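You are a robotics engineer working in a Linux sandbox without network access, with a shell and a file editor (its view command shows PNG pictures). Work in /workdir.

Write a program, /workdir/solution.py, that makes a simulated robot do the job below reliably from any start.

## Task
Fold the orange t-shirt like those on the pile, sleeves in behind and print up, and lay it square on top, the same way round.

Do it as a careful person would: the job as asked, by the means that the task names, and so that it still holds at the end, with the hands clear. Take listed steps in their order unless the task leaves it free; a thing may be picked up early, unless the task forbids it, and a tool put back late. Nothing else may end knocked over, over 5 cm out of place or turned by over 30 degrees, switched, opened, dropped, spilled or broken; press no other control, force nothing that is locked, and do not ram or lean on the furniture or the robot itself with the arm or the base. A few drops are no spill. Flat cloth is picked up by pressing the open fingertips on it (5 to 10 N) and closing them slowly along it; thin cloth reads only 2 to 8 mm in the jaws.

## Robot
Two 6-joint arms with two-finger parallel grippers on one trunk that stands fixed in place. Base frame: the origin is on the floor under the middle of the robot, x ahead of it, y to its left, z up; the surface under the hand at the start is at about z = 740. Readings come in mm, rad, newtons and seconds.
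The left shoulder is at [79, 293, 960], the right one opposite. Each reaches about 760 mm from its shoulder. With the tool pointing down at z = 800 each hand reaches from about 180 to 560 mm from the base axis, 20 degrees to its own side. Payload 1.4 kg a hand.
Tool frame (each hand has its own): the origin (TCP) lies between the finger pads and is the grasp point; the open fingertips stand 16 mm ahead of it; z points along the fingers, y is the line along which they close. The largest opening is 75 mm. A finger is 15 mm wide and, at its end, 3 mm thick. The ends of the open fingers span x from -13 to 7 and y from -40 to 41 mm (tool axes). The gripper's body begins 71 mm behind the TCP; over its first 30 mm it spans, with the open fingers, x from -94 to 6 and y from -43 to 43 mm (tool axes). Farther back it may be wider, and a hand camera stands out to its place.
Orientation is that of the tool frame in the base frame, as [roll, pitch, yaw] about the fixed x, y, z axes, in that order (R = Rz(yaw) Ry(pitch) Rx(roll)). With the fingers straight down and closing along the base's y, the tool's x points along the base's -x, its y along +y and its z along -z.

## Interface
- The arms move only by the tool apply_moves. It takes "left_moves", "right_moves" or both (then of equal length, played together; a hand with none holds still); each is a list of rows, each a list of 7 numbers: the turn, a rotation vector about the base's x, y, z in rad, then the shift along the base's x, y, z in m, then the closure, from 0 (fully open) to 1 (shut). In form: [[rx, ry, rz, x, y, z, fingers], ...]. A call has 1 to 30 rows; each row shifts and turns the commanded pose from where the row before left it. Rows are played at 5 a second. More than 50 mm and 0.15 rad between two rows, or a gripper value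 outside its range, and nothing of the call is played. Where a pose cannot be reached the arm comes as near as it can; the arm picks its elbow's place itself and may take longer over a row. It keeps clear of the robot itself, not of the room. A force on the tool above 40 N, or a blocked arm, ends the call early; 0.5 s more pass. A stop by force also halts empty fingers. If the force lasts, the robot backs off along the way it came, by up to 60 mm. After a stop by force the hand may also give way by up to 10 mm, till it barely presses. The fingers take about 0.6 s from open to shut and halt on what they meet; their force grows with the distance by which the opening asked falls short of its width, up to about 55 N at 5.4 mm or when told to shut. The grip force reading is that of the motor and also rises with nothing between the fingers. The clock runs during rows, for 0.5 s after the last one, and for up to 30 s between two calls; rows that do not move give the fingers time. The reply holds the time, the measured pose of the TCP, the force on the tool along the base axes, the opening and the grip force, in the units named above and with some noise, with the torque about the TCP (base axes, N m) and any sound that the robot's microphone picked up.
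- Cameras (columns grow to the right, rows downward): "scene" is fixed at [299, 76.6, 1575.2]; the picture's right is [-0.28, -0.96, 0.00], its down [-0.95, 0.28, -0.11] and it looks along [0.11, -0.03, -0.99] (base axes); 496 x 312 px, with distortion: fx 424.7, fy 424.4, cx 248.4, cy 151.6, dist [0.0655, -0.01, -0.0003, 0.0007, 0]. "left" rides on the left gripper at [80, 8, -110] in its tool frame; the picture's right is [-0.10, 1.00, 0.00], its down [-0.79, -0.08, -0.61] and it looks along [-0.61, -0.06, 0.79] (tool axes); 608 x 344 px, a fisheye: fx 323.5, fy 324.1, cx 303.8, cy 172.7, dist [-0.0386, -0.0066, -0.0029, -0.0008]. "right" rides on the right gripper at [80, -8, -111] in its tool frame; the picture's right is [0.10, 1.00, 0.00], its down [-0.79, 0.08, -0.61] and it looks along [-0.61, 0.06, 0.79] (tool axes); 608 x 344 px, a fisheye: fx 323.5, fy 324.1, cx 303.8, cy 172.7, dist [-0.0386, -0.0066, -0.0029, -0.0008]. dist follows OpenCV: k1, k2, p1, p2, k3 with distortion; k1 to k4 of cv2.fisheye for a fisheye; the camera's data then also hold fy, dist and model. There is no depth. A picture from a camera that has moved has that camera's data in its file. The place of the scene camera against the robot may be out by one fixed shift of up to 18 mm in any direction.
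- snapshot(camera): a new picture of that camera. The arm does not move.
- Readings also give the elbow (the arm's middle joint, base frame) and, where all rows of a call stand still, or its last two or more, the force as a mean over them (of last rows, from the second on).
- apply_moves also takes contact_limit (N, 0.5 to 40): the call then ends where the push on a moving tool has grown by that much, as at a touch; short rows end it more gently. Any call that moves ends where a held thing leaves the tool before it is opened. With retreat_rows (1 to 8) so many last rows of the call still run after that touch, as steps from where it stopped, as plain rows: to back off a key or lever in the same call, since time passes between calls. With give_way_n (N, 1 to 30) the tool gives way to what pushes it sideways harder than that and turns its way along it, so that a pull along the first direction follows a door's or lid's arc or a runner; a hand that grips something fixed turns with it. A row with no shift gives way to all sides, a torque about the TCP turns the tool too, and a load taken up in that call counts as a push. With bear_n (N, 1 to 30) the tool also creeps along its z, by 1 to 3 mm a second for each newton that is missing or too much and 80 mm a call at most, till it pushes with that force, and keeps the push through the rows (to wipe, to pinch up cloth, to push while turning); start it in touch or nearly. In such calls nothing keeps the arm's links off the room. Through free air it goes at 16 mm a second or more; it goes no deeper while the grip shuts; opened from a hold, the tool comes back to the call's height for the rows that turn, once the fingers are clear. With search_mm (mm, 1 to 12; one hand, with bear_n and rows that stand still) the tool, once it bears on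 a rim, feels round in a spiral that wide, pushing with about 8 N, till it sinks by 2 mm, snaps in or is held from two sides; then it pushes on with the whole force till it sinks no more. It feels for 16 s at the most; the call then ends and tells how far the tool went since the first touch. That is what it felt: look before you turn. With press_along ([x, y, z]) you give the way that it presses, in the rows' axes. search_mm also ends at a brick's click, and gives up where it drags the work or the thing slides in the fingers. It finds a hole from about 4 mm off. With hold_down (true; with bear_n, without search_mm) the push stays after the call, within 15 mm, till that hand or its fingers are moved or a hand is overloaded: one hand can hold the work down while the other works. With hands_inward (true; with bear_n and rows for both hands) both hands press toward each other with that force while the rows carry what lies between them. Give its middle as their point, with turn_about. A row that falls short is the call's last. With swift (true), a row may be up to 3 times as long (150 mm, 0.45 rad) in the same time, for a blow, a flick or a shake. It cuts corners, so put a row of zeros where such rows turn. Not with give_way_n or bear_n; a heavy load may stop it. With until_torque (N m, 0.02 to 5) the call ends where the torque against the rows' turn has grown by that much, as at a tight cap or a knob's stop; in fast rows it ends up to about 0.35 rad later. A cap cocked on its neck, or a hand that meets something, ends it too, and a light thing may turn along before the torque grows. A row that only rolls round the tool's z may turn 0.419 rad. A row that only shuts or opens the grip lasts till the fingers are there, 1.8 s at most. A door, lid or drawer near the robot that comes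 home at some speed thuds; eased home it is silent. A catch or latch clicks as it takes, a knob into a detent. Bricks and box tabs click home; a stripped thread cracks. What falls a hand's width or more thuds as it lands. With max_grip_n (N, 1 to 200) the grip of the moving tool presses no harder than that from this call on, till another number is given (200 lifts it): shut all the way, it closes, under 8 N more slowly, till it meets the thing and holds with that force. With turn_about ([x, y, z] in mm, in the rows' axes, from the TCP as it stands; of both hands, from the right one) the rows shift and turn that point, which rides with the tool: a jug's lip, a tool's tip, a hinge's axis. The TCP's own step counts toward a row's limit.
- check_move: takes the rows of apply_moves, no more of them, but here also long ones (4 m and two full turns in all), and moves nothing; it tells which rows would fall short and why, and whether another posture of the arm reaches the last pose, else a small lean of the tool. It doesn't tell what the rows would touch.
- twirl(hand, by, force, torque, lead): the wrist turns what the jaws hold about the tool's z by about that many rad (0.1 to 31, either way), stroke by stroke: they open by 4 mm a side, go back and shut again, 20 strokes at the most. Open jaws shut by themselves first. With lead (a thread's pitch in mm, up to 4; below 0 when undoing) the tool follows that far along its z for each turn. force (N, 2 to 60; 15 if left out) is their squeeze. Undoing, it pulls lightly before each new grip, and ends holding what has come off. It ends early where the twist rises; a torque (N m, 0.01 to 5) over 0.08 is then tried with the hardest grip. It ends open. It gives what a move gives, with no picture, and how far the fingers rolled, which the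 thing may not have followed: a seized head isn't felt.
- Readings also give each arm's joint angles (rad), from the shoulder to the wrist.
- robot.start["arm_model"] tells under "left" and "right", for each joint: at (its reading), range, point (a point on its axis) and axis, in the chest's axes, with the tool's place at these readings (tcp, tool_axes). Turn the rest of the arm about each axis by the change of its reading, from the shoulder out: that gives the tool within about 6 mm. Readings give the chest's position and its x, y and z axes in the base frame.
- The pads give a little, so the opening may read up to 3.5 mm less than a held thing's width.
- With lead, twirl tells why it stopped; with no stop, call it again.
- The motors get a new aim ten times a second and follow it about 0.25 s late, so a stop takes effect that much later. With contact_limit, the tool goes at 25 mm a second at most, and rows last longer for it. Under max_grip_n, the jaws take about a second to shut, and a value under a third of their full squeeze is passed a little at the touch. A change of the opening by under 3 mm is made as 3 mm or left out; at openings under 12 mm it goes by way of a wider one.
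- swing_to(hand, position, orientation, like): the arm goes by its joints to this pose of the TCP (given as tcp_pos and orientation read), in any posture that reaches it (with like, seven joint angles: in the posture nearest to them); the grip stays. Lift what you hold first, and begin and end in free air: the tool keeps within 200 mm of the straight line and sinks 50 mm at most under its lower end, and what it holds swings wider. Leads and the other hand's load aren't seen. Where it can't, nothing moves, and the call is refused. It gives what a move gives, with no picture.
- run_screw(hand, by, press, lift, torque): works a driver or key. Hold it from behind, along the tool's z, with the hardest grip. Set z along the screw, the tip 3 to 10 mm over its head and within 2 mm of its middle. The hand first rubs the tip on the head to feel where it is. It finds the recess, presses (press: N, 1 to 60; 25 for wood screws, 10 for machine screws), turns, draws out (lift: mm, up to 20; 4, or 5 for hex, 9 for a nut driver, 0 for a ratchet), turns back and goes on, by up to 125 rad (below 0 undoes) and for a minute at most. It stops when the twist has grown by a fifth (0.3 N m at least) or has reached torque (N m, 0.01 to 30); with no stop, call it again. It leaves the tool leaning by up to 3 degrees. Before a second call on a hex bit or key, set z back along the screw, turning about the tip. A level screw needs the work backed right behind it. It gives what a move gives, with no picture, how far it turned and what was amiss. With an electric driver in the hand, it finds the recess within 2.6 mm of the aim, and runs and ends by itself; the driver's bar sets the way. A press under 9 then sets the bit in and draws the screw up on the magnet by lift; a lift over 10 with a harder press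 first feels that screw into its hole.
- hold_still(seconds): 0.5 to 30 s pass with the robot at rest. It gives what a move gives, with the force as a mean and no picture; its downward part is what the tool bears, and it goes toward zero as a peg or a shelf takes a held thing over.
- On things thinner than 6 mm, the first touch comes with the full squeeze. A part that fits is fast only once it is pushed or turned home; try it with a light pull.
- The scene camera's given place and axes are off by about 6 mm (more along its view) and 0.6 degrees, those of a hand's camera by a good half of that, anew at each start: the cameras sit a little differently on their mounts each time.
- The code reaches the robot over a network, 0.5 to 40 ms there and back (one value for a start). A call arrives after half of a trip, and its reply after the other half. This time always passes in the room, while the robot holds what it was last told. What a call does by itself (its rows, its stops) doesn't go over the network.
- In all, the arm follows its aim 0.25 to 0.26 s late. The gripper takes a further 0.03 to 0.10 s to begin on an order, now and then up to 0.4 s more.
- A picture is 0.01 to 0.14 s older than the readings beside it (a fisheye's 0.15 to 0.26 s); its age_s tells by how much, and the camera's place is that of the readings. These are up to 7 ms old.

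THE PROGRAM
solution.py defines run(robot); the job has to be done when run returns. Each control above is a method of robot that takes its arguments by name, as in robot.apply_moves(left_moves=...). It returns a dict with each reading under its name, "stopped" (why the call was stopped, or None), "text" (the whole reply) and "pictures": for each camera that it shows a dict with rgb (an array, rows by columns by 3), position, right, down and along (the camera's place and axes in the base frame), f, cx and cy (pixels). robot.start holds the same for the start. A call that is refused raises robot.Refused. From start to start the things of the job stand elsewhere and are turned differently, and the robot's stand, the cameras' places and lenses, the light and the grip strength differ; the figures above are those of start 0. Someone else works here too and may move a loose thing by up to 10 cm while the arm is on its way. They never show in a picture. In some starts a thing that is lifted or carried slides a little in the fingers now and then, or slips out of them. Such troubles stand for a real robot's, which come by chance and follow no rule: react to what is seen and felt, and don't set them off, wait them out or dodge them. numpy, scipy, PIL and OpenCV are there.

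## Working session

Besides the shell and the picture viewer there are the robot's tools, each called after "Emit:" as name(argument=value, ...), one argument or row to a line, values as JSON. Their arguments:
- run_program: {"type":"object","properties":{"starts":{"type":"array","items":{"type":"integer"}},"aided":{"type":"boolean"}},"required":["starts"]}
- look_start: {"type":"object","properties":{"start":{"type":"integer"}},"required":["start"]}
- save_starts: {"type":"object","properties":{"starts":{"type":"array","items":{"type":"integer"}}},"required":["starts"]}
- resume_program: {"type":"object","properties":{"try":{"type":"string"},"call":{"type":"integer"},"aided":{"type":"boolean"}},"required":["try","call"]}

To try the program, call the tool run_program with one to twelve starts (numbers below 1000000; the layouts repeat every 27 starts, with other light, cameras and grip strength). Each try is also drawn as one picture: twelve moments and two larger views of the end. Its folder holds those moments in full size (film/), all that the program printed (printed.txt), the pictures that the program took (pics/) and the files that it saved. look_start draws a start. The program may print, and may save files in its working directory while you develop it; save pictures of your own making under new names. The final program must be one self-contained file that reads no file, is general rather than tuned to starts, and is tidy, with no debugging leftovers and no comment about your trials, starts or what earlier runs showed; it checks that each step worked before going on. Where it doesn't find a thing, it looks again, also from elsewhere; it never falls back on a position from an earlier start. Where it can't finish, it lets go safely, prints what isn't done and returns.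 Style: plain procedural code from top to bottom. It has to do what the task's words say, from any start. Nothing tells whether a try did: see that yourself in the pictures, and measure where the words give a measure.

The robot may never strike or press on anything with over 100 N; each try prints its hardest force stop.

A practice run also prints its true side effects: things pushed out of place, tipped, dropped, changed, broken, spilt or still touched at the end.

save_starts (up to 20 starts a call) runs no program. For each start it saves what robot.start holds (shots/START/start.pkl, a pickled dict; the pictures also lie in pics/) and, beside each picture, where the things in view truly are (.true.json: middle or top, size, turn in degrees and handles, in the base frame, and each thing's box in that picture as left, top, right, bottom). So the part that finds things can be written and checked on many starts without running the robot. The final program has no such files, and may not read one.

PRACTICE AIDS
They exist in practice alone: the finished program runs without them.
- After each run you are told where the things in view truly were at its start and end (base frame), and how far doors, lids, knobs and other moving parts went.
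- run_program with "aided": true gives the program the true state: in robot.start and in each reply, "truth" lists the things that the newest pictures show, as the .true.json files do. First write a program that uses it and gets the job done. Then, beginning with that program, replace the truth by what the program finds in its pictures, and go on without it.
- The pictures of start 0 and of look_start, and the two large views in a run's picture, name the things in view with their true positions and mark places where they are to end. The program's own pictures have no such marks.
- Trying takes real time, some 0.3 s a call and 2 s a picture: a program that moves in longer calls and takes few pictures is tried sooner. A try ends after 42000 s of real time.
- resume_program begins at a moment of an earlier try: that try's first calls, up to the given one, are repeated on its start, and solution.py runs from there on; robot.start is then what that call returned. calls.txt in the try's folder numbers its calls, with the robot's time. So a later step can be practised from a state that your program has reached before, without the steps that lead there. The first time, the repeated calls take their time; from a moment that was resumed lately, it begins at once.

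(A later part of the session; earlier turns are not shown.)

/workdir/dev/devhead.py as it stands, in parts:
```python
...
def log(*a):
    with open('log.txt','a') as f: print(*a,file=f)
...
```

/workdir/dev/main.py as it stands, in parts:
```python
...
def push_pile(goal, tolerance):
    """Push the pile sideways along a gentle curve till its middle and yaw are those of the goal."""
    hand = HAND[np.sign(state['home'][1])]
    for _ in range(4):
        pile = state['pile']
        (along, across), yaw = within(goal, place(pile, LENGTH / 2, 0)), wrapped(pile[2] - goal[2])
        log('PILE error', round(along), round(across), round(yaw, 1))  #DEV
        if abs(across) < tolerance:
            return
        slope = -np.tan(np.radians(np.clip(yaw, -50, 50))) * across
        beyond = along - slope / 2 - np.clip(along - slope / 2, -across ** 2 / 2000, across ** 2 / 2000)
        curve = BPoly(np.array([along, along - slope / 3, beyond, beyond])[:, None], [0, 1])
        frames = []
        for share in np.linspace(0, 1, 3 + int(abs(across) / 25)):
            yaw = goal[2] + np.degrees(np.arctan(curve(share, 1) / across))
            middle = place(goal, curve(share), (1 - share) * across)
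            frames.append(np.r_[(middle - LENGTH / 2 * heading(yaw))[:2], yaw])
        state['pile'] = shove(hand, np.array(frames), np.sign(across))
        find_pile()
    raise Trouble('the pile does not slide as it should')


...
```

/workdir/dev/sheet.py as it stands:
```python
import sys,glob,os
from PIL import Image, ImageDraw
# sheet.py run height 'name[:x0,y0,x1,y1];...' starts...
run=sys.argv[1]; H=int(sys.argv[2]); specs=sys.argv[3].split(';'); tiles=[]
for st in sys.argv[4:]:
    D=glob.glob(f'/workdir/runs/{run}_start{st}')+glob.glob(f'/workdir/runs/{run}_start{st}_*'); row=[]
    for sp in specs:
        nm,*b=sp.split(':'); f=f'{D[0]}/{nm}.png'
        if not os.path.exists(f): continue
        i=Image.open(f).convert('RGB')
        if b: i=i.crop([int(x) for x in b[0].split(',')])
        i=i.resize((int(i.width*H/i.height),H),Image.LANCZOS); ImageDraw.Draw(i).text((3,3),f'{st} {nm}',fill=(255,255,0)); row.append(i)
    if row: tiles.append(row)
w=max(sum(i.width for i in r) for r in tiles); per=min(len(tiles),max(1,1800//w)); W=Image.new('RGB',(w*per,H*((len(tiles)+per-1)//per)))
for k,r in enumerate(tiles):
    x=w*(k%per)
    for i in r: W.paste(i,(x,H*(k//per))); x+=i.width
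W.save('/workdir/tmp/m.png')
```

```bash
cd /workdir/dev; python3 sheet.py 035 225 'packet:0,0,400,400;turned:0,0,400,400;laid;final' 189 190 192 193 195 196; for s in 189 190 192 193 195 196 197 198 199 200 201 202; do echo "== $s"; grep -E 'LAYOUT|RESULT|PILE now|pinch|depth|CHECK|TROUBLE' /workdir/runs/035_start$s/log.txt | cut -c1-220; done
```

```text
== 189
LAYOUT 0 376 56 0
depth 36.0
pinch left [168. -70.]
pinch right [177.  69.]
PILE now in seen frame [14.  2.] -2.4 771.0
RESULT corners [[-7, 98], [2, -89], [203, -84], [195, 109]] own [[177, 84], [177, -51], [129, 33], [126, -27]] neck [207.  15.] top 814.0
PILE now in seen frame [ -2. -15.] 0.3 771.0
RESULT corners [[-7, 98], [2, -89], [203, -86], [196, 108]] own [[178, 83], [177, -51], [128, 33], [125, -28]] neck [207.  14.] top 814.0
CHECK print (array([-3.1, -6.5]), np.float64(3.65093001117728))
== 190
LAYOUT 1 376 60 0
depth 20.90469642714434
pinch left [164. -85.]
pinch right [180.  68.]
PILE now in seen frame [13.  2.] -0.8 771.0
RESULT corners [[-3, 72], [5, -106], [210, -92], [194, 91]] own [[189, 71], [201, -79], [118, 27], [88, -48]] neck [193.  12.] top 822.0
PILE now in seen frame [ 5. 12.] -1.7 771.0
RESULT corners [[-2, 73], [4, -106], [208, -94], [196, 90]] own [[190, 69], [199, -81], [118, 26], [87, -48]] neck [193.  10.] top 822.0
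CHECK print (array([-10.3,  -2.9]), np.float64(3.411512902701503))
== 192
LAYOUT 3 388 56 0
depth 36.0
pinch left [165. -81.]
pinch right [179.  65.]
PILE now in seen frame [14. -2.] -0.2 771.0
RESULT corners [[-6, 81], [14, -107], [218, -85], [195, 99]] own [[174, 67], [182, -58], [132, 33], [121, -35]] neck [215.  11.] top 813.0
PILE now in seen frame [ 2. 34.] -5.5 771.0
RESULT corners [[14, -109], [219, -87], [195, 97], [-7, 77]] own [[174, 65], [182, -59], [131, 31], [120, -38]] neck [215.   9.] top 814.0
CHECK print (array([2. , 9.8]), np.float64(0.7164901304571742))
== 193
LAYOUT 4 376 60 2
TROUBLE a move was stopped (stopped in row 5 (right hand): the force on the tool passed its limit at 43 N (the readings are from after the stop); the commanded pose is now the measured one)
depth 35.680476657907036
pinch left [159. -92.]
pinch right [170.  84.]
PILE now in seen frame [7. 3.] -1.4 771.0
RESULT corners [[-8, 19], [203, -68], [190, 118], [7, 182]] own [[183, 95], [24, 185], [90, -51], [77, 55]] neck [204.  36.] top 826.0
PILE now in seen frame [  2. -34.] 0.1 771.0
RESULT corners [[-7, 15], [201, -67], [215, 85], [22, 178]] own [[180, 100], [40, 177], [90, -50], [77, 55]] neck [204.  35.] top 824.0
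CHECK print (array([-1.1, -3.5]), np.float64(3.5910409737742555))
== 195
LAYOUT 6 388 60 2
depth 19.85602618847635
pinch left [162. -73.]
pinch right [178.  60.]
PILE now in seen frame [4. 3.] -0.2 771.0
RESULT corners [[4, -90], [209, -81], [205, 97], [2, 98]] own [[194, 73], [198, -68], [107, 35], [97, -24]] neck [196.   7.] top 817.0
PILE now in seen frame [ 2. 11.] 0.5 771.0
RESULT corners [[5, 94], [4, -90], [209, -83], [206, 96]] own [[195, 73], [198, -68], [107, 35], [97, -25]] neck [197.   7.] top 815.0
CHECK print (array([-10.8,  -5.8]), np.float64(1.817301676017621))
== 196
LAYOUT 7 376 56 0
depth 18.706741896739246
pinch left [168. -87.]
pinch right [161.  64.]
PILE now in seen frame [8. 5.] -0.3 771.0
RESULT corners [[12, 82], [16, -108], [202, -90], [186, 89]] own [[174, 64], [195, -79], [115, 21], [113, -47]] neck [191.  -3.] top 832.0
PILE now in seen frame [22. 48.] -20.3 771.0
RESULT corners [[16, -109], [202, -91], [185, 90], [10, 80]] own [[174, 65], [194, -78], [114, 21], [112, -47]] neck [190.  -5.] top 831.0
CHECK print (array([-7.8,  3.8]), np.float64(-4.701525284833679))
== 197
LAYOUT 8 388 60 0
depth 15.0
pinch left [189. -91.]
pinch right [173.  70.]
PILE now in seen frame [8. 3.] -1.3 771.0
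RESULT corners [[41, -120], [234, -87], [231, 111], [2, 47]] own [[228, 82], [220, -44], [106, 12], [112, -33]] neck [121. -94.] top 832.0
TROUBLE the pile was not found
PILE now in seen frame [-3.  4.] -2.6 771.0
RESULT corners [[2, 48], [40, -120], [233, -89], [229, 109]] own [[228, 80], [220, -48], [106, 12], [111, -34]] neck [119. -97.] top 831.0
CHECK print None
TROUBLE its print does not show the right way round
CHECK print None
TROUBLE its print does not show the right way round
CHECK print None
TROUBLE its print does not show the right way round
== 198
LAYOUT 9 376 56 2
depth 22.472476504494416
pinch left [159. -91.]
pinch right [175.  70.]
PILE now in seen frame [9. 1.] -1.1 771.0
RESULT corners [[-8, 88], [16, -102], [214, -82], [189, 100]] own [[185, 44], [202, -39], [130, 35], [110, -19]] neck [200.  16.] top 818.0
PILE now in seen frame [10.  4.] -3.5 771.0
RESULT corners [[-8, 87], [15, -102], [214, -81], [189, 102]] own [[186, 45], [202, -39], [130, 36], [111, -19]] neck [201.  15.] top 814.0
CHECK print (array([-1.5, -8.2]), np.float64(5.132057689973465))
== 199
LAYOUT 10 388 56 0
depth 15.0
pinch left [167. -88.]
pinch right [190.  80.]
PILE now in seen frame [8. 2.] -1.0 771.0
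RESULT corners [[0, 90], [15, -111], [212, -99], [199, 102]] own [[196, 81], [216, -71], [120, 16], [105, -18]] neck [207.   3.] top 813.0
PILE now in seen frame [2. 3.] -1.5 771.0
RESULT corners [[16, -113], [213, -100], [198, 99], [-2, 88]] own [[195, 78], [216, -72], [120, 15], [105, -19]] neck [207.   2.] top 813.0
CHECK print (array([ -3.8, -11.1]), np.float64(2.4068675268754305))
== 200
LAYOUT 11 388 56 2
depth 15.0
pinch left [167. -91.]
pinch right [153.  67.]
PILE now in seen frame [ 5. 10.] -2.0 771.0
RESULT corners [[20, 69], [-8, -107], [198, -89], [177, 74]] own [[64, -108], [181, -70], [97, -1], [72, 48]] neck [171. -21.] top 829.0
PILE now in seen frame [40. 44.] -27.1 771.0
RESULT corners [[-7, -109], [188, -100], [176, 75], [19, 68]] own [[65, -108], [182, -70], [97, 0], [71, 48]] neck [171. -20.] top 828.0
CHECK print (array([13.3, -0.2]), np.float64(-2.6605982252564218))
== 201
LAYOUT 12 388 60 2
depth 29.857585441464934
pinch left [167. -82.]
pinch right [159.  67.]
PILE now in seen frame [24. 19.] -7.9 771.0
RESULT corners [[-20, 77], [-5, -112], [198, -79], [169, 104]] own [[167, 56], [169, -70], [100, 30], [108, -36]] neck [193.  17.] top 812.0
PILE now in seen frame [10.  6.] -5.6 771.0
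RESULT corners [[-5, -114], [198, -79], [168, 102], [-21, 76]] own [[168, 56], [169, -70], [101, 28], [108, -37]] neck [193.  16.] top 812.0
CHECK print (array([ 0.4, -7.3]), np.float64(4.120402386786282))
== 202
LAYOUT 13 376 60 2
depth 15.0
pinch left [165. -77.]
pinch right [169.  63.]
PILE now in seen frame [22.  2.] -0.7 771.0
RESULT corners [[5, -102], [214, -91], [193, 108], [-12, 86]] own [[192, 92], [207, -69], [111, 51], [102, -36]] neck [192.   9.] top 812.0
PILE now in seen frame [21.  6.] -5.0 771.0
RESULT corners [[-13, 85], [6, -103], [215, -90], [191, 109]] own [[191, 93], [208, -68], [111, 51], [103, -36]] neck [192.  11.] top 812.0
CHECK print (array([-5.5, -4.5]), np.float64(0.3749217905874218))
```

View /workdir/tmp/m.png

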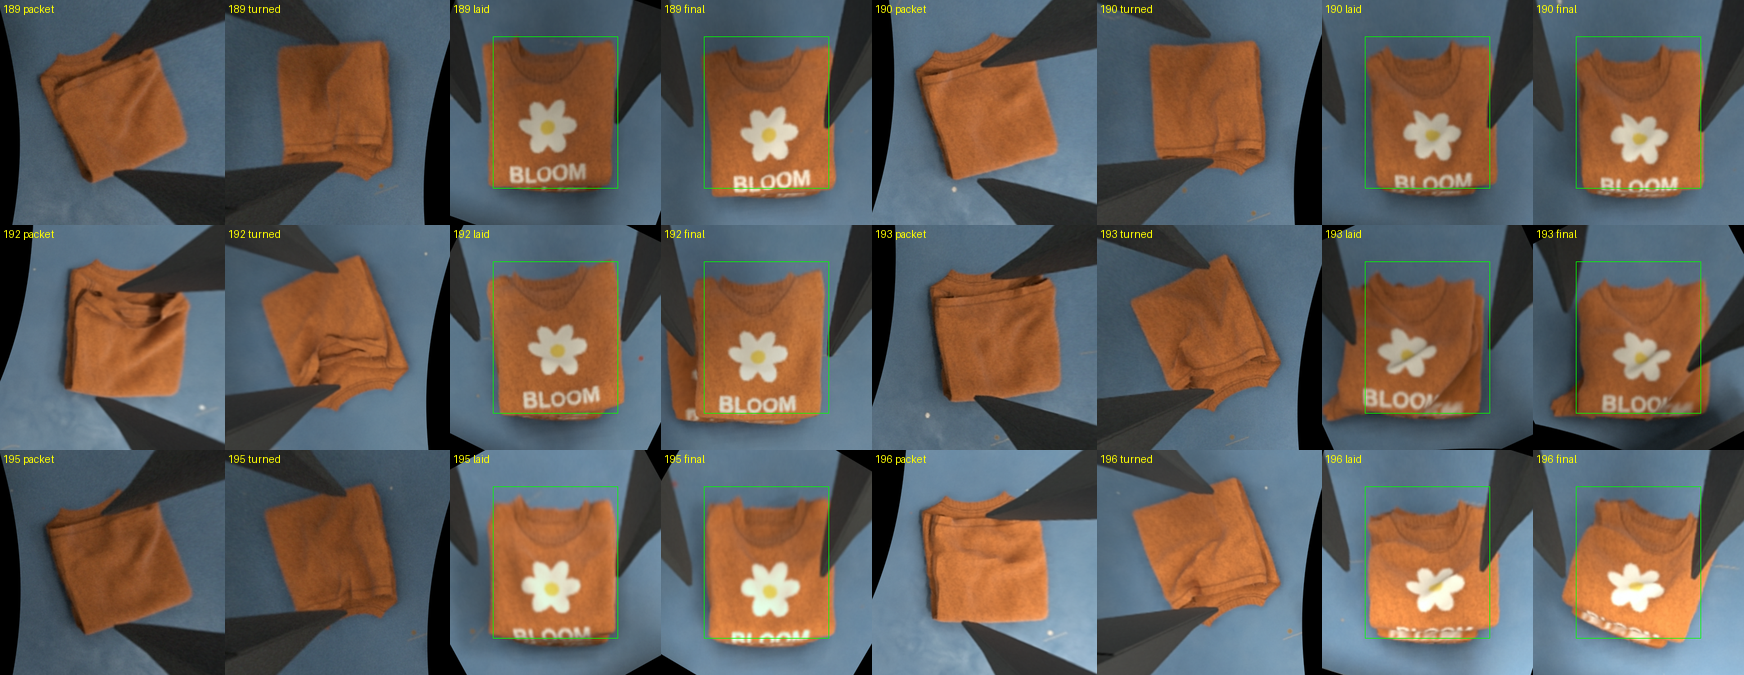

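```bash
cd /workdir/dev; python3 sheet.py 035 225 'packet:0,0,400,400;turned:0,0,400,400;laid;final' 197 198 199 200 201 202; for s in 189 190 192 193 195 196 197 198 199 200 201 202; do echo "== $s"; grep -E 'held|creep|MEASURE|hem ' /workdir/runs/035_start$s/log.txt | tail -14 | cut -c1-200; done
```

```text
== 189
MEASURE [298.6 -20.3   6. ] 425 184
   held left 26 3.2
   held right 28 4.5
hem -4.012655187058712 12.23469820068577 73.56259047881395 11.216831777923202 -60.30799047707089 pull 68.47161437572889
MEASURE [443.5 -13.2   8.7] 214 194
MEASURE [436.7 121.4  22.6] 220 191
MEASURE [648.1 160.7 183.3] 226 187
MEASURE [647.6 160.4 183.1] 226 187
   creep [('left', 30, 30, [0.0, -0.5, -1.0]), ('right', 37, 37, [1.7, 1.6, -0.2])]
   creep [('left', 34, 38, [-5.2, -0.4, 7.1]), ('right', 39, 45, [-4.4, -3.2, 4.8])]
   creep [('left', 41, 46, [-4.7, -0.6, 4.8]), ('right', 40, 45, [-4.6, -2.6, 4.3])]
   creep [('left', 46, 46, [-5.2, 0.2, 8.1]), ('right', 42, 45, [-3.7, -3.0, 5.0])]
   held left [ 51. -14.] 8.0
   held right [48. 21.] 7.4
== 190
   held left 14 2.0
MEASURE [221.6 -17.3   0.5] 428 181
   held left 26 4.6
   held right 27 4.4
hem -2.5744436934005854 13.228389027176686 74.88645589467666 12.377745654654648 -66.7968951119231 pull 0
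MEASURE [429.  -22.    0.7] 208 197
MEASURE [441.3 132.8  17.3] 213 192
MEASURE [637.7  97.3 155.7] 218 185
MEASURE [644.3 159.3 183.3] 217 186
MEASURE [643.5 158.  183. ] 217 185
   creep [('left', 40, 33, [-1.6, -1.0, 5.2]), ('right', 28, 33, [-3.9, -2.7, 4.1])]
   creep [('left', 42, 33, [-1.4, -0.8, 5.7]), ('right', 34, 33, [-4.3, -2.9, 5.2])]
   held left [ 47. -15.] 7.7
   held right [35. 17.] 7.7
== 192
   held right 27 4.3
hem -4.327805322652153 12.304333914205689 71.29429256789815 8.446425719125966 -71.50886031524962 pull 7.135017613329287
MEASURE [450.6 -36.   -8. ] 217 190
MEASURE [428.6 151.8  -4.1] 219 195
MEASURE [676.1 189.6 196.9] 240 190
MEASURE [615.7 221.5 201.9] 227 193
MEASURE [613.9 220.9 201.9] 226 193
   creep [('left', 25, 25, [0.0, -0.8, -0.5]), ('right', 36, 36, [0.5, 1.9, -0.2])]
   creep [('left', 30, 33, [-4.4, -0.8, 8.0]), ('right', 40, 44, [-4.6, -3.8, 4.9])]
   creep [('left', 38, 41, [-6.0, -1.9, 6.2]), ('right', 40, 44, [-3.0, -1.4, 3.4])]
   creep [('left', 45, 49, [-5.3, -1.1, 7.1]), ('right', 41, 44, [-3.9, -2.4, 2.8])]
   creep [('left', 48, 49, [-4.5, -1.1, 7.5]), ('right', 42, 44, [-4.5, -3.4, 5.1])]
   held left [ 53. -16.] 7.0
   held right [46. 19.] 4.9
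== 193
MEASURE [208.6  67.5  -2. ] 425 190
   held left 25 2.5
   held right 27 4.0
hem -6.321773596739071 6.019482515838181 76.23965736857113 7.337076415048017 -69.00719477050502 pull 0
MEASURE [412.4  52.5  -1.6] 209 203
MEASURE [430.4 134.3   6.7] 213 197
MEASURE [626.5 237.9 223.5] 214 191
MEASURE [626.7 222.6 212.1] 228 191
MEASURE [630.4 209.3 205.6] 226 190
MEASURE [628.  208.5 205.5] 223 190
   creep [('left', 43, 48, [-7.5, -2.0, 5.6]), ('right', 47, 48, [-4.8, -2.3, 3.7])]
   creep [('left', 45, 48, [-7.5, -1.8, 8.1]), ('right', 48, 48, [-5.2, -3.4, 6.4])]
   held left [ 55. -17.] 6.5
   held right [52. 11.] 2.0
== 195
   held right 16 1.9
   held left 15 2.2
MEASURE [253.3   5.6   7.9] 429 187
   held left 27 5.0
   held right 27 4.0
hem -3.6832160307363573 13.615518371928179 73.32050336727383 10.793827397123664 -70.60885114782494 pull 21.93744736263171
MEASURE [452.7  29.1   7.8] 203 198
MEASURE [438.5 130.6  18.3] 209 195
MEASURE [648.1 185.5 193.6] 216 185
MEASURE [648.2 184.6 193.4] 216 185
   creep [('left', 36, 32, [-2.6, 1.5, 3.9]), ('right', 35, 32, [-3.4, -0.5, 3.4])]
   creep [('left', 39, 32, [-1.4, -0.3, 5.8]), ('right', 38, 32, [-3.6, -0.9, 5.1])]
   held left [ 44. -18.] 8.1
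   held right [41. 19.] 8.1
== 196
   held left 13 1.7
MEASURE [298.7  41.6  -6.7] 424 186
   held left 26 6.2
   held right 30 4.1
hem -4.813106358782514 8.083910518775099 64.99458227863735 11.68477089543732 -60.08499860509552 pull 68.78372998965166
MEASURE [448.2  32.2  -9.4] 207 196
MEASURE [431.5 155.6   4.3] 211 198
MEASURE [639.8 203.6 198.7] 210 185
MEASURE [644.3 202.1 200.4] 216 195
   creep [('left', 19, 31, [-15.1, -1.4, 9.0]), ('right', 28, 31, [-7.2, -4.8, 6.1])]
   creep [('left', 30, 39, [-8.8, -1.3, 4.5]), ('right', 29, 31, [-4.5, -3.2, 3.7])]
   creep [('left', 32, 35, [-4.6, 1.1, 3.2]), ('right', 30, 31, [-5.9, -3.6, 5.3])]
   held left [ 40. -15.] 2.7
   held right [41. 19.] 8.0
== 197
hem -7.800398665425071 -0.3850952563860213 82.78141421118319 3.6947497675875876 -77.74615482140435 pull 0
MEASURE [432.6  34.3  -5.6] 199 213
MEASURE [433.3 136.7   6.1] 205 214
MEASURE [651.8 273.3 223.9] 248 199
MEASURE [596.  196.7 213.9] 209 208
MEASURE [614.7 198.2 203.8] 211 208
MEASURE [614.1 198.3 203.7] 211 207
   creep [('left', 6, 27, [-1.4, -0.4, 2.6]), ('right', 10, 27, [-4.1, -3.2, 3.5])]
   creep [('left', 10, 35, [-1.3, -0.6, 1.0]), ('right', 16, 35, [-4.3, -2.9, 4.6])]
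   creep [('left', 14, 43, [-1.9, 0.8, 3.2]), ('right', 22, 43, [-4.2, -3.0, 5.0])]
   creep [('left', 16, 51, [-3.9, -1.0, 3.6]), ('right', 22, 43, [-5.3, -2.4, 4.6])]
   creep [('left', 14, 21, [-1.6, 1.3, 4.4]), ('right', 22, 27, [-2.7, -1.4, 5.6])]
   held left [ 10. -18.] 22.8
   held right [20. 16.] 23.2
== 198
MEASURE [270.7 -63.8  15.1] 427 187
   held left 24 3.5
   held right 24 2.9
hem -5.25604752256273 0.32918515028780393 72.7965561532278 9.61176058832431 -62.75784376343172 pull 17.70012946034313
MEASURE [460.  -16.   15.9] 208 202
MEASURE [442.  114.2  29.5] 213 197
MEASURE [660.1 147.6 179.4] 217 192
MEASURE [632.4 187.9 195.7] 217 194
MEASURE [632.1 188.2 195.7] 217 193
   creep [('left', 22, 34, [-21.2, -2.5, 15.8]), ('right', 33, 34, [-6.8, -2.7, 5.9])]
   creep [('left', 35, 42, [-7.8, -0.7, 5.2]), ('right', 35, 34, [-3.1, -2.1, 4.0])]
   creep [('left', 43, 40, [-3.2, 0.4, 6.5]), ('right', 36, 34, [-4.9, -2.5, 5.9])]
   held left [ 45. -14.] 7.0
   held right [39. 16.] 7.4
== 199
   held left 17 2.2
MEASURE [291.7 -47.2  14.4] 422 194
   held left 26 4.0
   held right 25 4.2
hem -5.740954630880162 5.0302162324184785 75.83481457128744 10.111873250995442 -73.00662397586169 pull 44.182784454844544
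MEASURE [465.5 -12.1  16.8] 198 211
MEASURE [441.6 117.7  29.3] 218 209
MEASURE [643.  159.5 183.3] 215 203
MEASURE [639.9 158.7 183.6] 213 202
   creep [('left', 16, 27, [-19.3, 1.9, 10.5]), ('right', 22, 27, [-6.6, -3.9, 6.1])]
   creep [('left', 24, 35, [-11.8, 0.8, 7.5]), ('right', 22, 27, [-6.8, -3.6, 5.6])]
   creep [('left', 26, 29, [-3.5, 0.4, 4.5]), ('right', 22, 27, [-5.9, -3.4, 4.8])]
   held left [ 35. -11.] 8.8
   held right [26. 16.] 3.1
== 200
MEASURE [231.  171.8  -9.3] 425 181
   held left 22 2.7
   held right 28 4.2
hem -4.80669955832889 6.730895877435763 72.55249143081318 1.669577979718778 -60.00038464750737 pull 0
MEASURE [451.7 120.4  -5.6] 188 195
MEASURE [440.1 149.8  -8.1] 189 191
MEASURE [607.  236.2 226.9] 201 184
MEASURE [611.5 211.  215.7] 202 184
MEASURE [618.9 203.2 207.9] 203 184
MEASURE [617.5 203.1 207.7] 202 183
   creep [('left', 30, 27, [-1.1, 0.0, 4.6]), ('right', 21, 27, [-2.2, -1.6, 3.3])]
   creep [('left', 30, 27, [-4.2, 0.3, 5.8]), ('right', 24, 26, [-1.5, -0.6, 3.5])]
   held left [ 31. -15.] 2.3
   held right [34. 17.] 4.6
== 201
   held right 17 2.1
   held left 10 1.8
MEASURE [281.1  93.3 -11.6] 424 186
   held left 26 2.6
   held right 28 3.1
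hem -6.0110637779195955 8.885961852955898 70.67223146781792 6.276740517997635 -70.20112234887101 pull 38.924171969896534
MEASURE [450.4  53.6 -11.1] 211 196
MEASURE [433.3 158.2   0.6] 214 193
MEASURE [636.7 216.3 204. ] 216 192
MEASURE [636.8 217.1 206.1] 221 191
   creep [('left', 40, 42, [-6.0, -1.1, 4.2]), ('right', 42, 42, [-3.3, -1.8, 2.4])]
   creep [('left', 41, 42, [-5.6, 0.6, 7.8]), ('right', 43, 42, [-4.2, -3.7, 5.1])]
   held left [ 46. -19.] 7.9
   held right [50. 15.] 8.8
== 202
   held left 15 2.3
MEASURE [ 212.2 -181.5   11.9] 426 185
   held left 30 7.6
   held right 27 4.4
hem -4.813630085742093 2.2376308049895477 68.6522028545251 7.593502164186381 -67.23908929446468 pull 0
MEASURE [ 420.7 -125.1   10.4] 204 198
MEASURE [425.5 127.6   2.4] 206 193
MEASURE [426.3 147.3   2.9] 204 195
MEASURE [647.8 195.4 202.8] 215 221
MEASURE [625.6 199.9 202.6] 209 192
   creep [('left', 26, 27, [-5.8, -1.7, 8.0]), ('right', 27, 27, [-3.7, -2.5, 6.6])]
   creep [('left', 27, 27, [-4.3, -0.2, 7.2]), ('right', 28, 27, [-6.6, -4.9, 7.4])]
   held left [ 34. -18.] 6.9
   held right [35. 16.] 8.7
```

View /workdir/tmp/m.png

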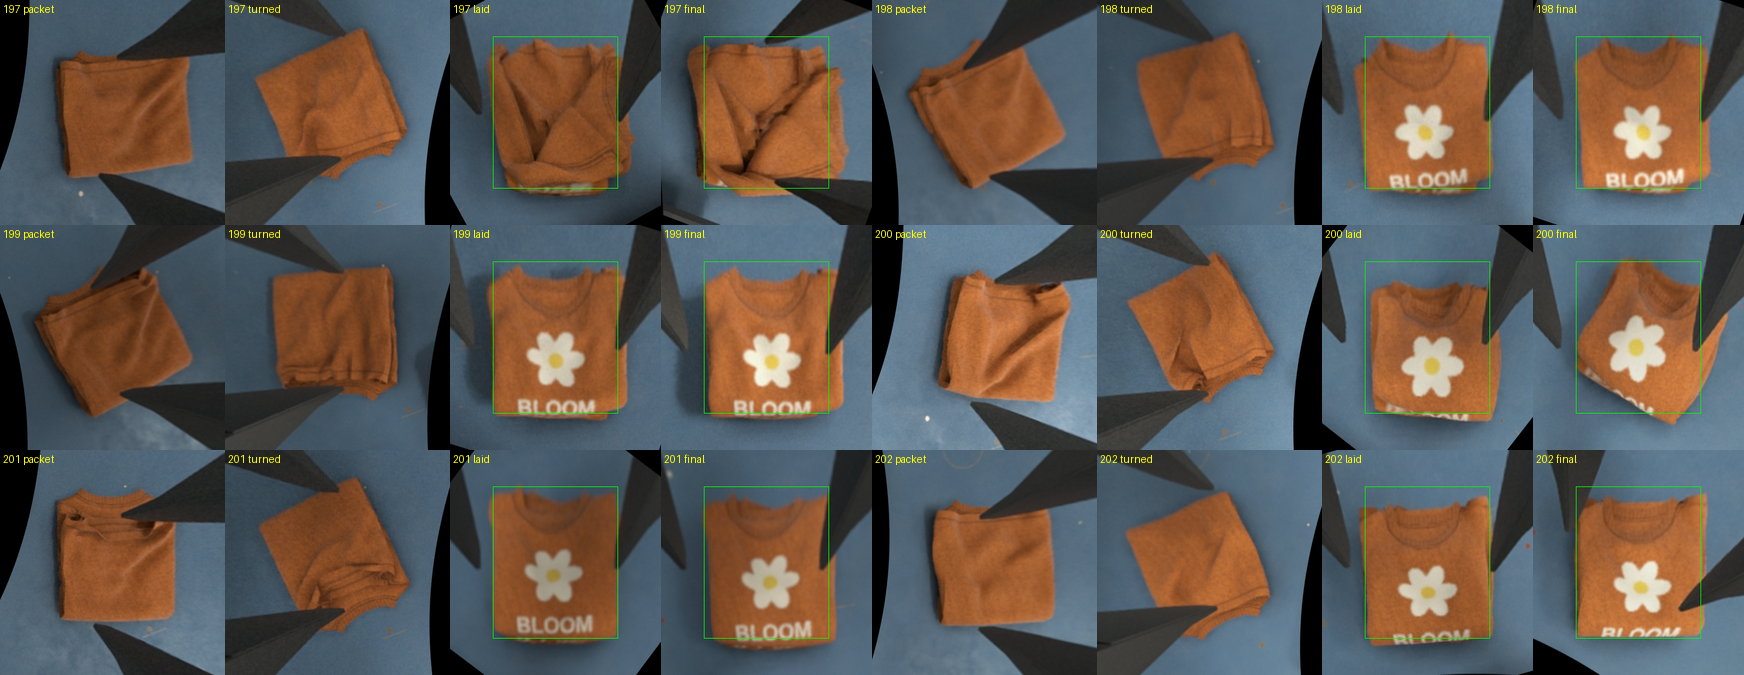

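```bash
cd /workdir/dev; cat sq.py; python3 - <<'E'
import cv2,numpy as np
ims=[]
for s in (193,196,197,200):
    im=cv2.imread(f'/workdir/runs/035_start{s}/seq.png'); print(im.shape)
    T=[im[r*240:(r+1)*240,c*310:(c+1)*310] for r in range(im.shape[0]//240) for c in range(6)]
    print(len(T),[int(t.mean()) for t in T])
E
grep -A32 'STEP laying' /workdir/runs/035_start197/log.txt | cut -c1-250
```

```text
import cv2,numpy as np,sys,glob,os
d=glob.glob(f'/workdir/runs/{sys.argv[1]}_start{sys.argv[2]}*')[0]
a=cv2.imread(d+'/seq.png'); 
if os.path.exists(d+'/laid.png'):
    b=cv2.imread(d+'/laid.png'); b=cv2.resize(b,(310,240*310*340//(320*240)))[:240] if 0 else cv2.resize(b,(226,240)); 
    if a[-240:,-310:].any(): a=np.vstack([a,np.zeros_like(a[:240])])
    a[-240:,-226:]=b
cv2.imwrite('/workdir/tmp/m.png',a)
(960, 1860, 3)
24 [77, 83, 82, 74, 80, 80, 75, 76, 63, 77, 71, 75, 76, 84, 108, 67, 79, 83, 91, 0, 0, 0, 0, 0]
(720, 1860, 3)
18 [110, 103, 113, 94, 95, 98, 96, 102, 105, 108, 105, 94, 107, 94, 103, 123, 108, 0]
(960, 1860, 3)
24 [82, 83, 72, 69, 77, 73, 68, 78, 65, 78, 60, 82, 75, 81, 85, 76, 82, 76, 77, 0, 0, 0, 0, 0]
(720, 1860, 3)
18 [91, 85, 99, 77, 80, 84, 75, 82, 85, 86, 123, 77, 98, 107, 65, 111, 77, 0]
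STEP laying the shirt on the pile
 c189 look_at t=250/2121 |l [484  35 969] e=[ 7 -3  9] re=2 tilt=8 op=74.9
 c192 park t=254/2131 |l [278 442 922] e=[-2  2 -8] re=2 tilt=2 op=74.9
{'name': 'orange t-shirt', 'centre': [537.0, 161.0, 751.0], 'corners': [[395.0, 208.0, 754.0], [487.0, 31.0, 745.0], [668.0, 105.0, 754.0], [578.0, 285.0, 744.0]], 'top_z': 776.0, 'own_corners': [[410.0, 192.0, 751.0], [465.0, 65.0, 751.0], [514.0, 1
MEASURE [614.1 198.3 203.7] 211 207
KEEP turned call 193
depth 15.0
 c194 clasp t=260/2143 |l [384 203 861] e=[0 1 4] re=1 tilt=61 op=39.5 |r [459  24 856] e=[ 3 -8  0] re=1 tilt=60 op=39.5
 c195 clasp t=260/2145 |l [381 203 818] e=[-2  1 -2] re=1 tilt=59 op=39.5 |r [454  32 819] e=[-2  0 -2] re=1 tilt=59 op=39.5
 c196 clasp t=261/2147 |l [381 203 804] e=[-2  1  0] re=0 tilt=60 op=39.5 |r [456  33 806] e=[0 1 2] re=1 tilt=60 op=39.5
   offset left -6.850154457770613
   offset left None
   offset left -3.552713678800501e-14
   offset left None
   offset right -21.77710958946566
   offset right -14.79910736883619
   offset right 7.418552442926016
   offset right -0.8034125236347822
 c200 clasp t=263/2166 |l [387 205 774] e=[-2  0  1] re=1 tilt=60 op=39.5 |r [466  53 775] e=[3 1 3] re=1 tilt=60 op=39.5
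 c201 clasp t=264/2198 |l [388 204 764] e=[ 1 -1 -9] re=0 tilt=60 op=39.5 |r [467  54 764] e=[  1   1 -11] re=0 tilt=60 op=39.5
   !! left hand OOR: row 4 (row 4: joint 4 at its end (1 is at the shoulder); short by 0.0 mm and 0.0 rad)
 c204 push t=265/2218 |l [394 205 764] e=[-19 -10   0] re=1 tilt=60 op=39.5 |r [476  59 764] e=[-16  -6   0] re=1 tilt=61 op=39.5
   !! left hand OOR: row 2 (row 2: joint 4 at its end (1 is at the shoulder); short by 3.0 mm and 0.0 rad)
   creep [('left', 6, 27, [-1.4, -0.4, 2.6]), ('right', 10, 27, [-4.1, -3.2, 3.5])]
 c205 push t=266/2245 |l [399 205 763] e=[-3 -3 -1] re=0 tilt=60 op=39.5 |r [481  63 764] e=[-2  1  0] re=0 tilt=62 op=39.5
   !! left hand OOR: row 2 (row 2: joint 4 at its end (1 is at the shoulder); short by 2.0 mm and 0.0 rad)
   creep [('left', 10, 35, [-1.3, -0.6, 1.0]), ('right', 16, 35, [-4.3, -2.9, 4.6])]
 c206 push t=267/2271 |l [403 206 762] e=[-4 -3 -1] re=0 tilt=60 op=39.5 |r [485  66 764] e=[-3  0  0] re=0 tilt=62 op=39.5
   !! left hand OOR: row 2 (row 2: joint 4 at its end (1 is at the shoulder); short by 2.0 mm and 0.0 rad)
   creep [('left', 14, 43, [-1.9, 0.8, 3.2]), ('right', 22, 43, [-4.2, -3.0, 5.0])]
 c207 push t=268/2299 |l [404 207 760] e=[-5 -3 -2] re=1 tilt=60 op=39.5
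   !! left hand OOR: row 2 (row 2: joint 4 at its end (1 is at the shoulder); short by 2.0 mm and 0.0 rad)
   creep [('left', 16, 51, [-3.9, -1.0, 3.6]), ('right', 22, 43, [-5.3, -2.4, 4.6])]
```

```bash
cd /workdir/dev; cat > cl.py <<'E'
import cv2,numpy as np,sys,re
rows=[]
for s in sys.argv[2:]:
    d=f'/workdir/runs/{sys.argv[1]}_start{s}'
    im=cv2.imread(d+'/seq.png')
    T=[im[r*240:(r+1)*240,c*310:(c+1)*310] for r in range(im.shape[0]//240) for c in range(6)]
    T=[t for t in T if t.any()]
    # last: [clasp 6][hang 3][lay 2][shove 2*k]
    k=open(d+'/log.txt').read().split('STEP putting')[-1].count('PILE error')
    sh=max(0,k-1) if 'TROUBLE the pile was not' not in open(d+'/log.txt').read() else 1
    T=T[:len(T)-2*sh][-11:]
    t=cv2.imread(d+'/turned.png')[:400,:400]; t=cv2.resize(t,(240,240))
    row=np.hstack([t]+[cv2.resize(x,(258,200)) if 0 else x for x in (T[0],T[2],T[4],T[1],T[3],T[5])]); cv2.putText(row,s,(3,15),0,.6,(0,255,255),2); rows.append(row)
cv2.imwrite('/workdir/tmp/m.png',cv2.resize(np.vstack(rows),None,fx=.92,fy=.92,interpolation=cv2.INTER_AREA))
E
python3 cl.py 035 193 196 200 199 195
```

```text
(no output)
```

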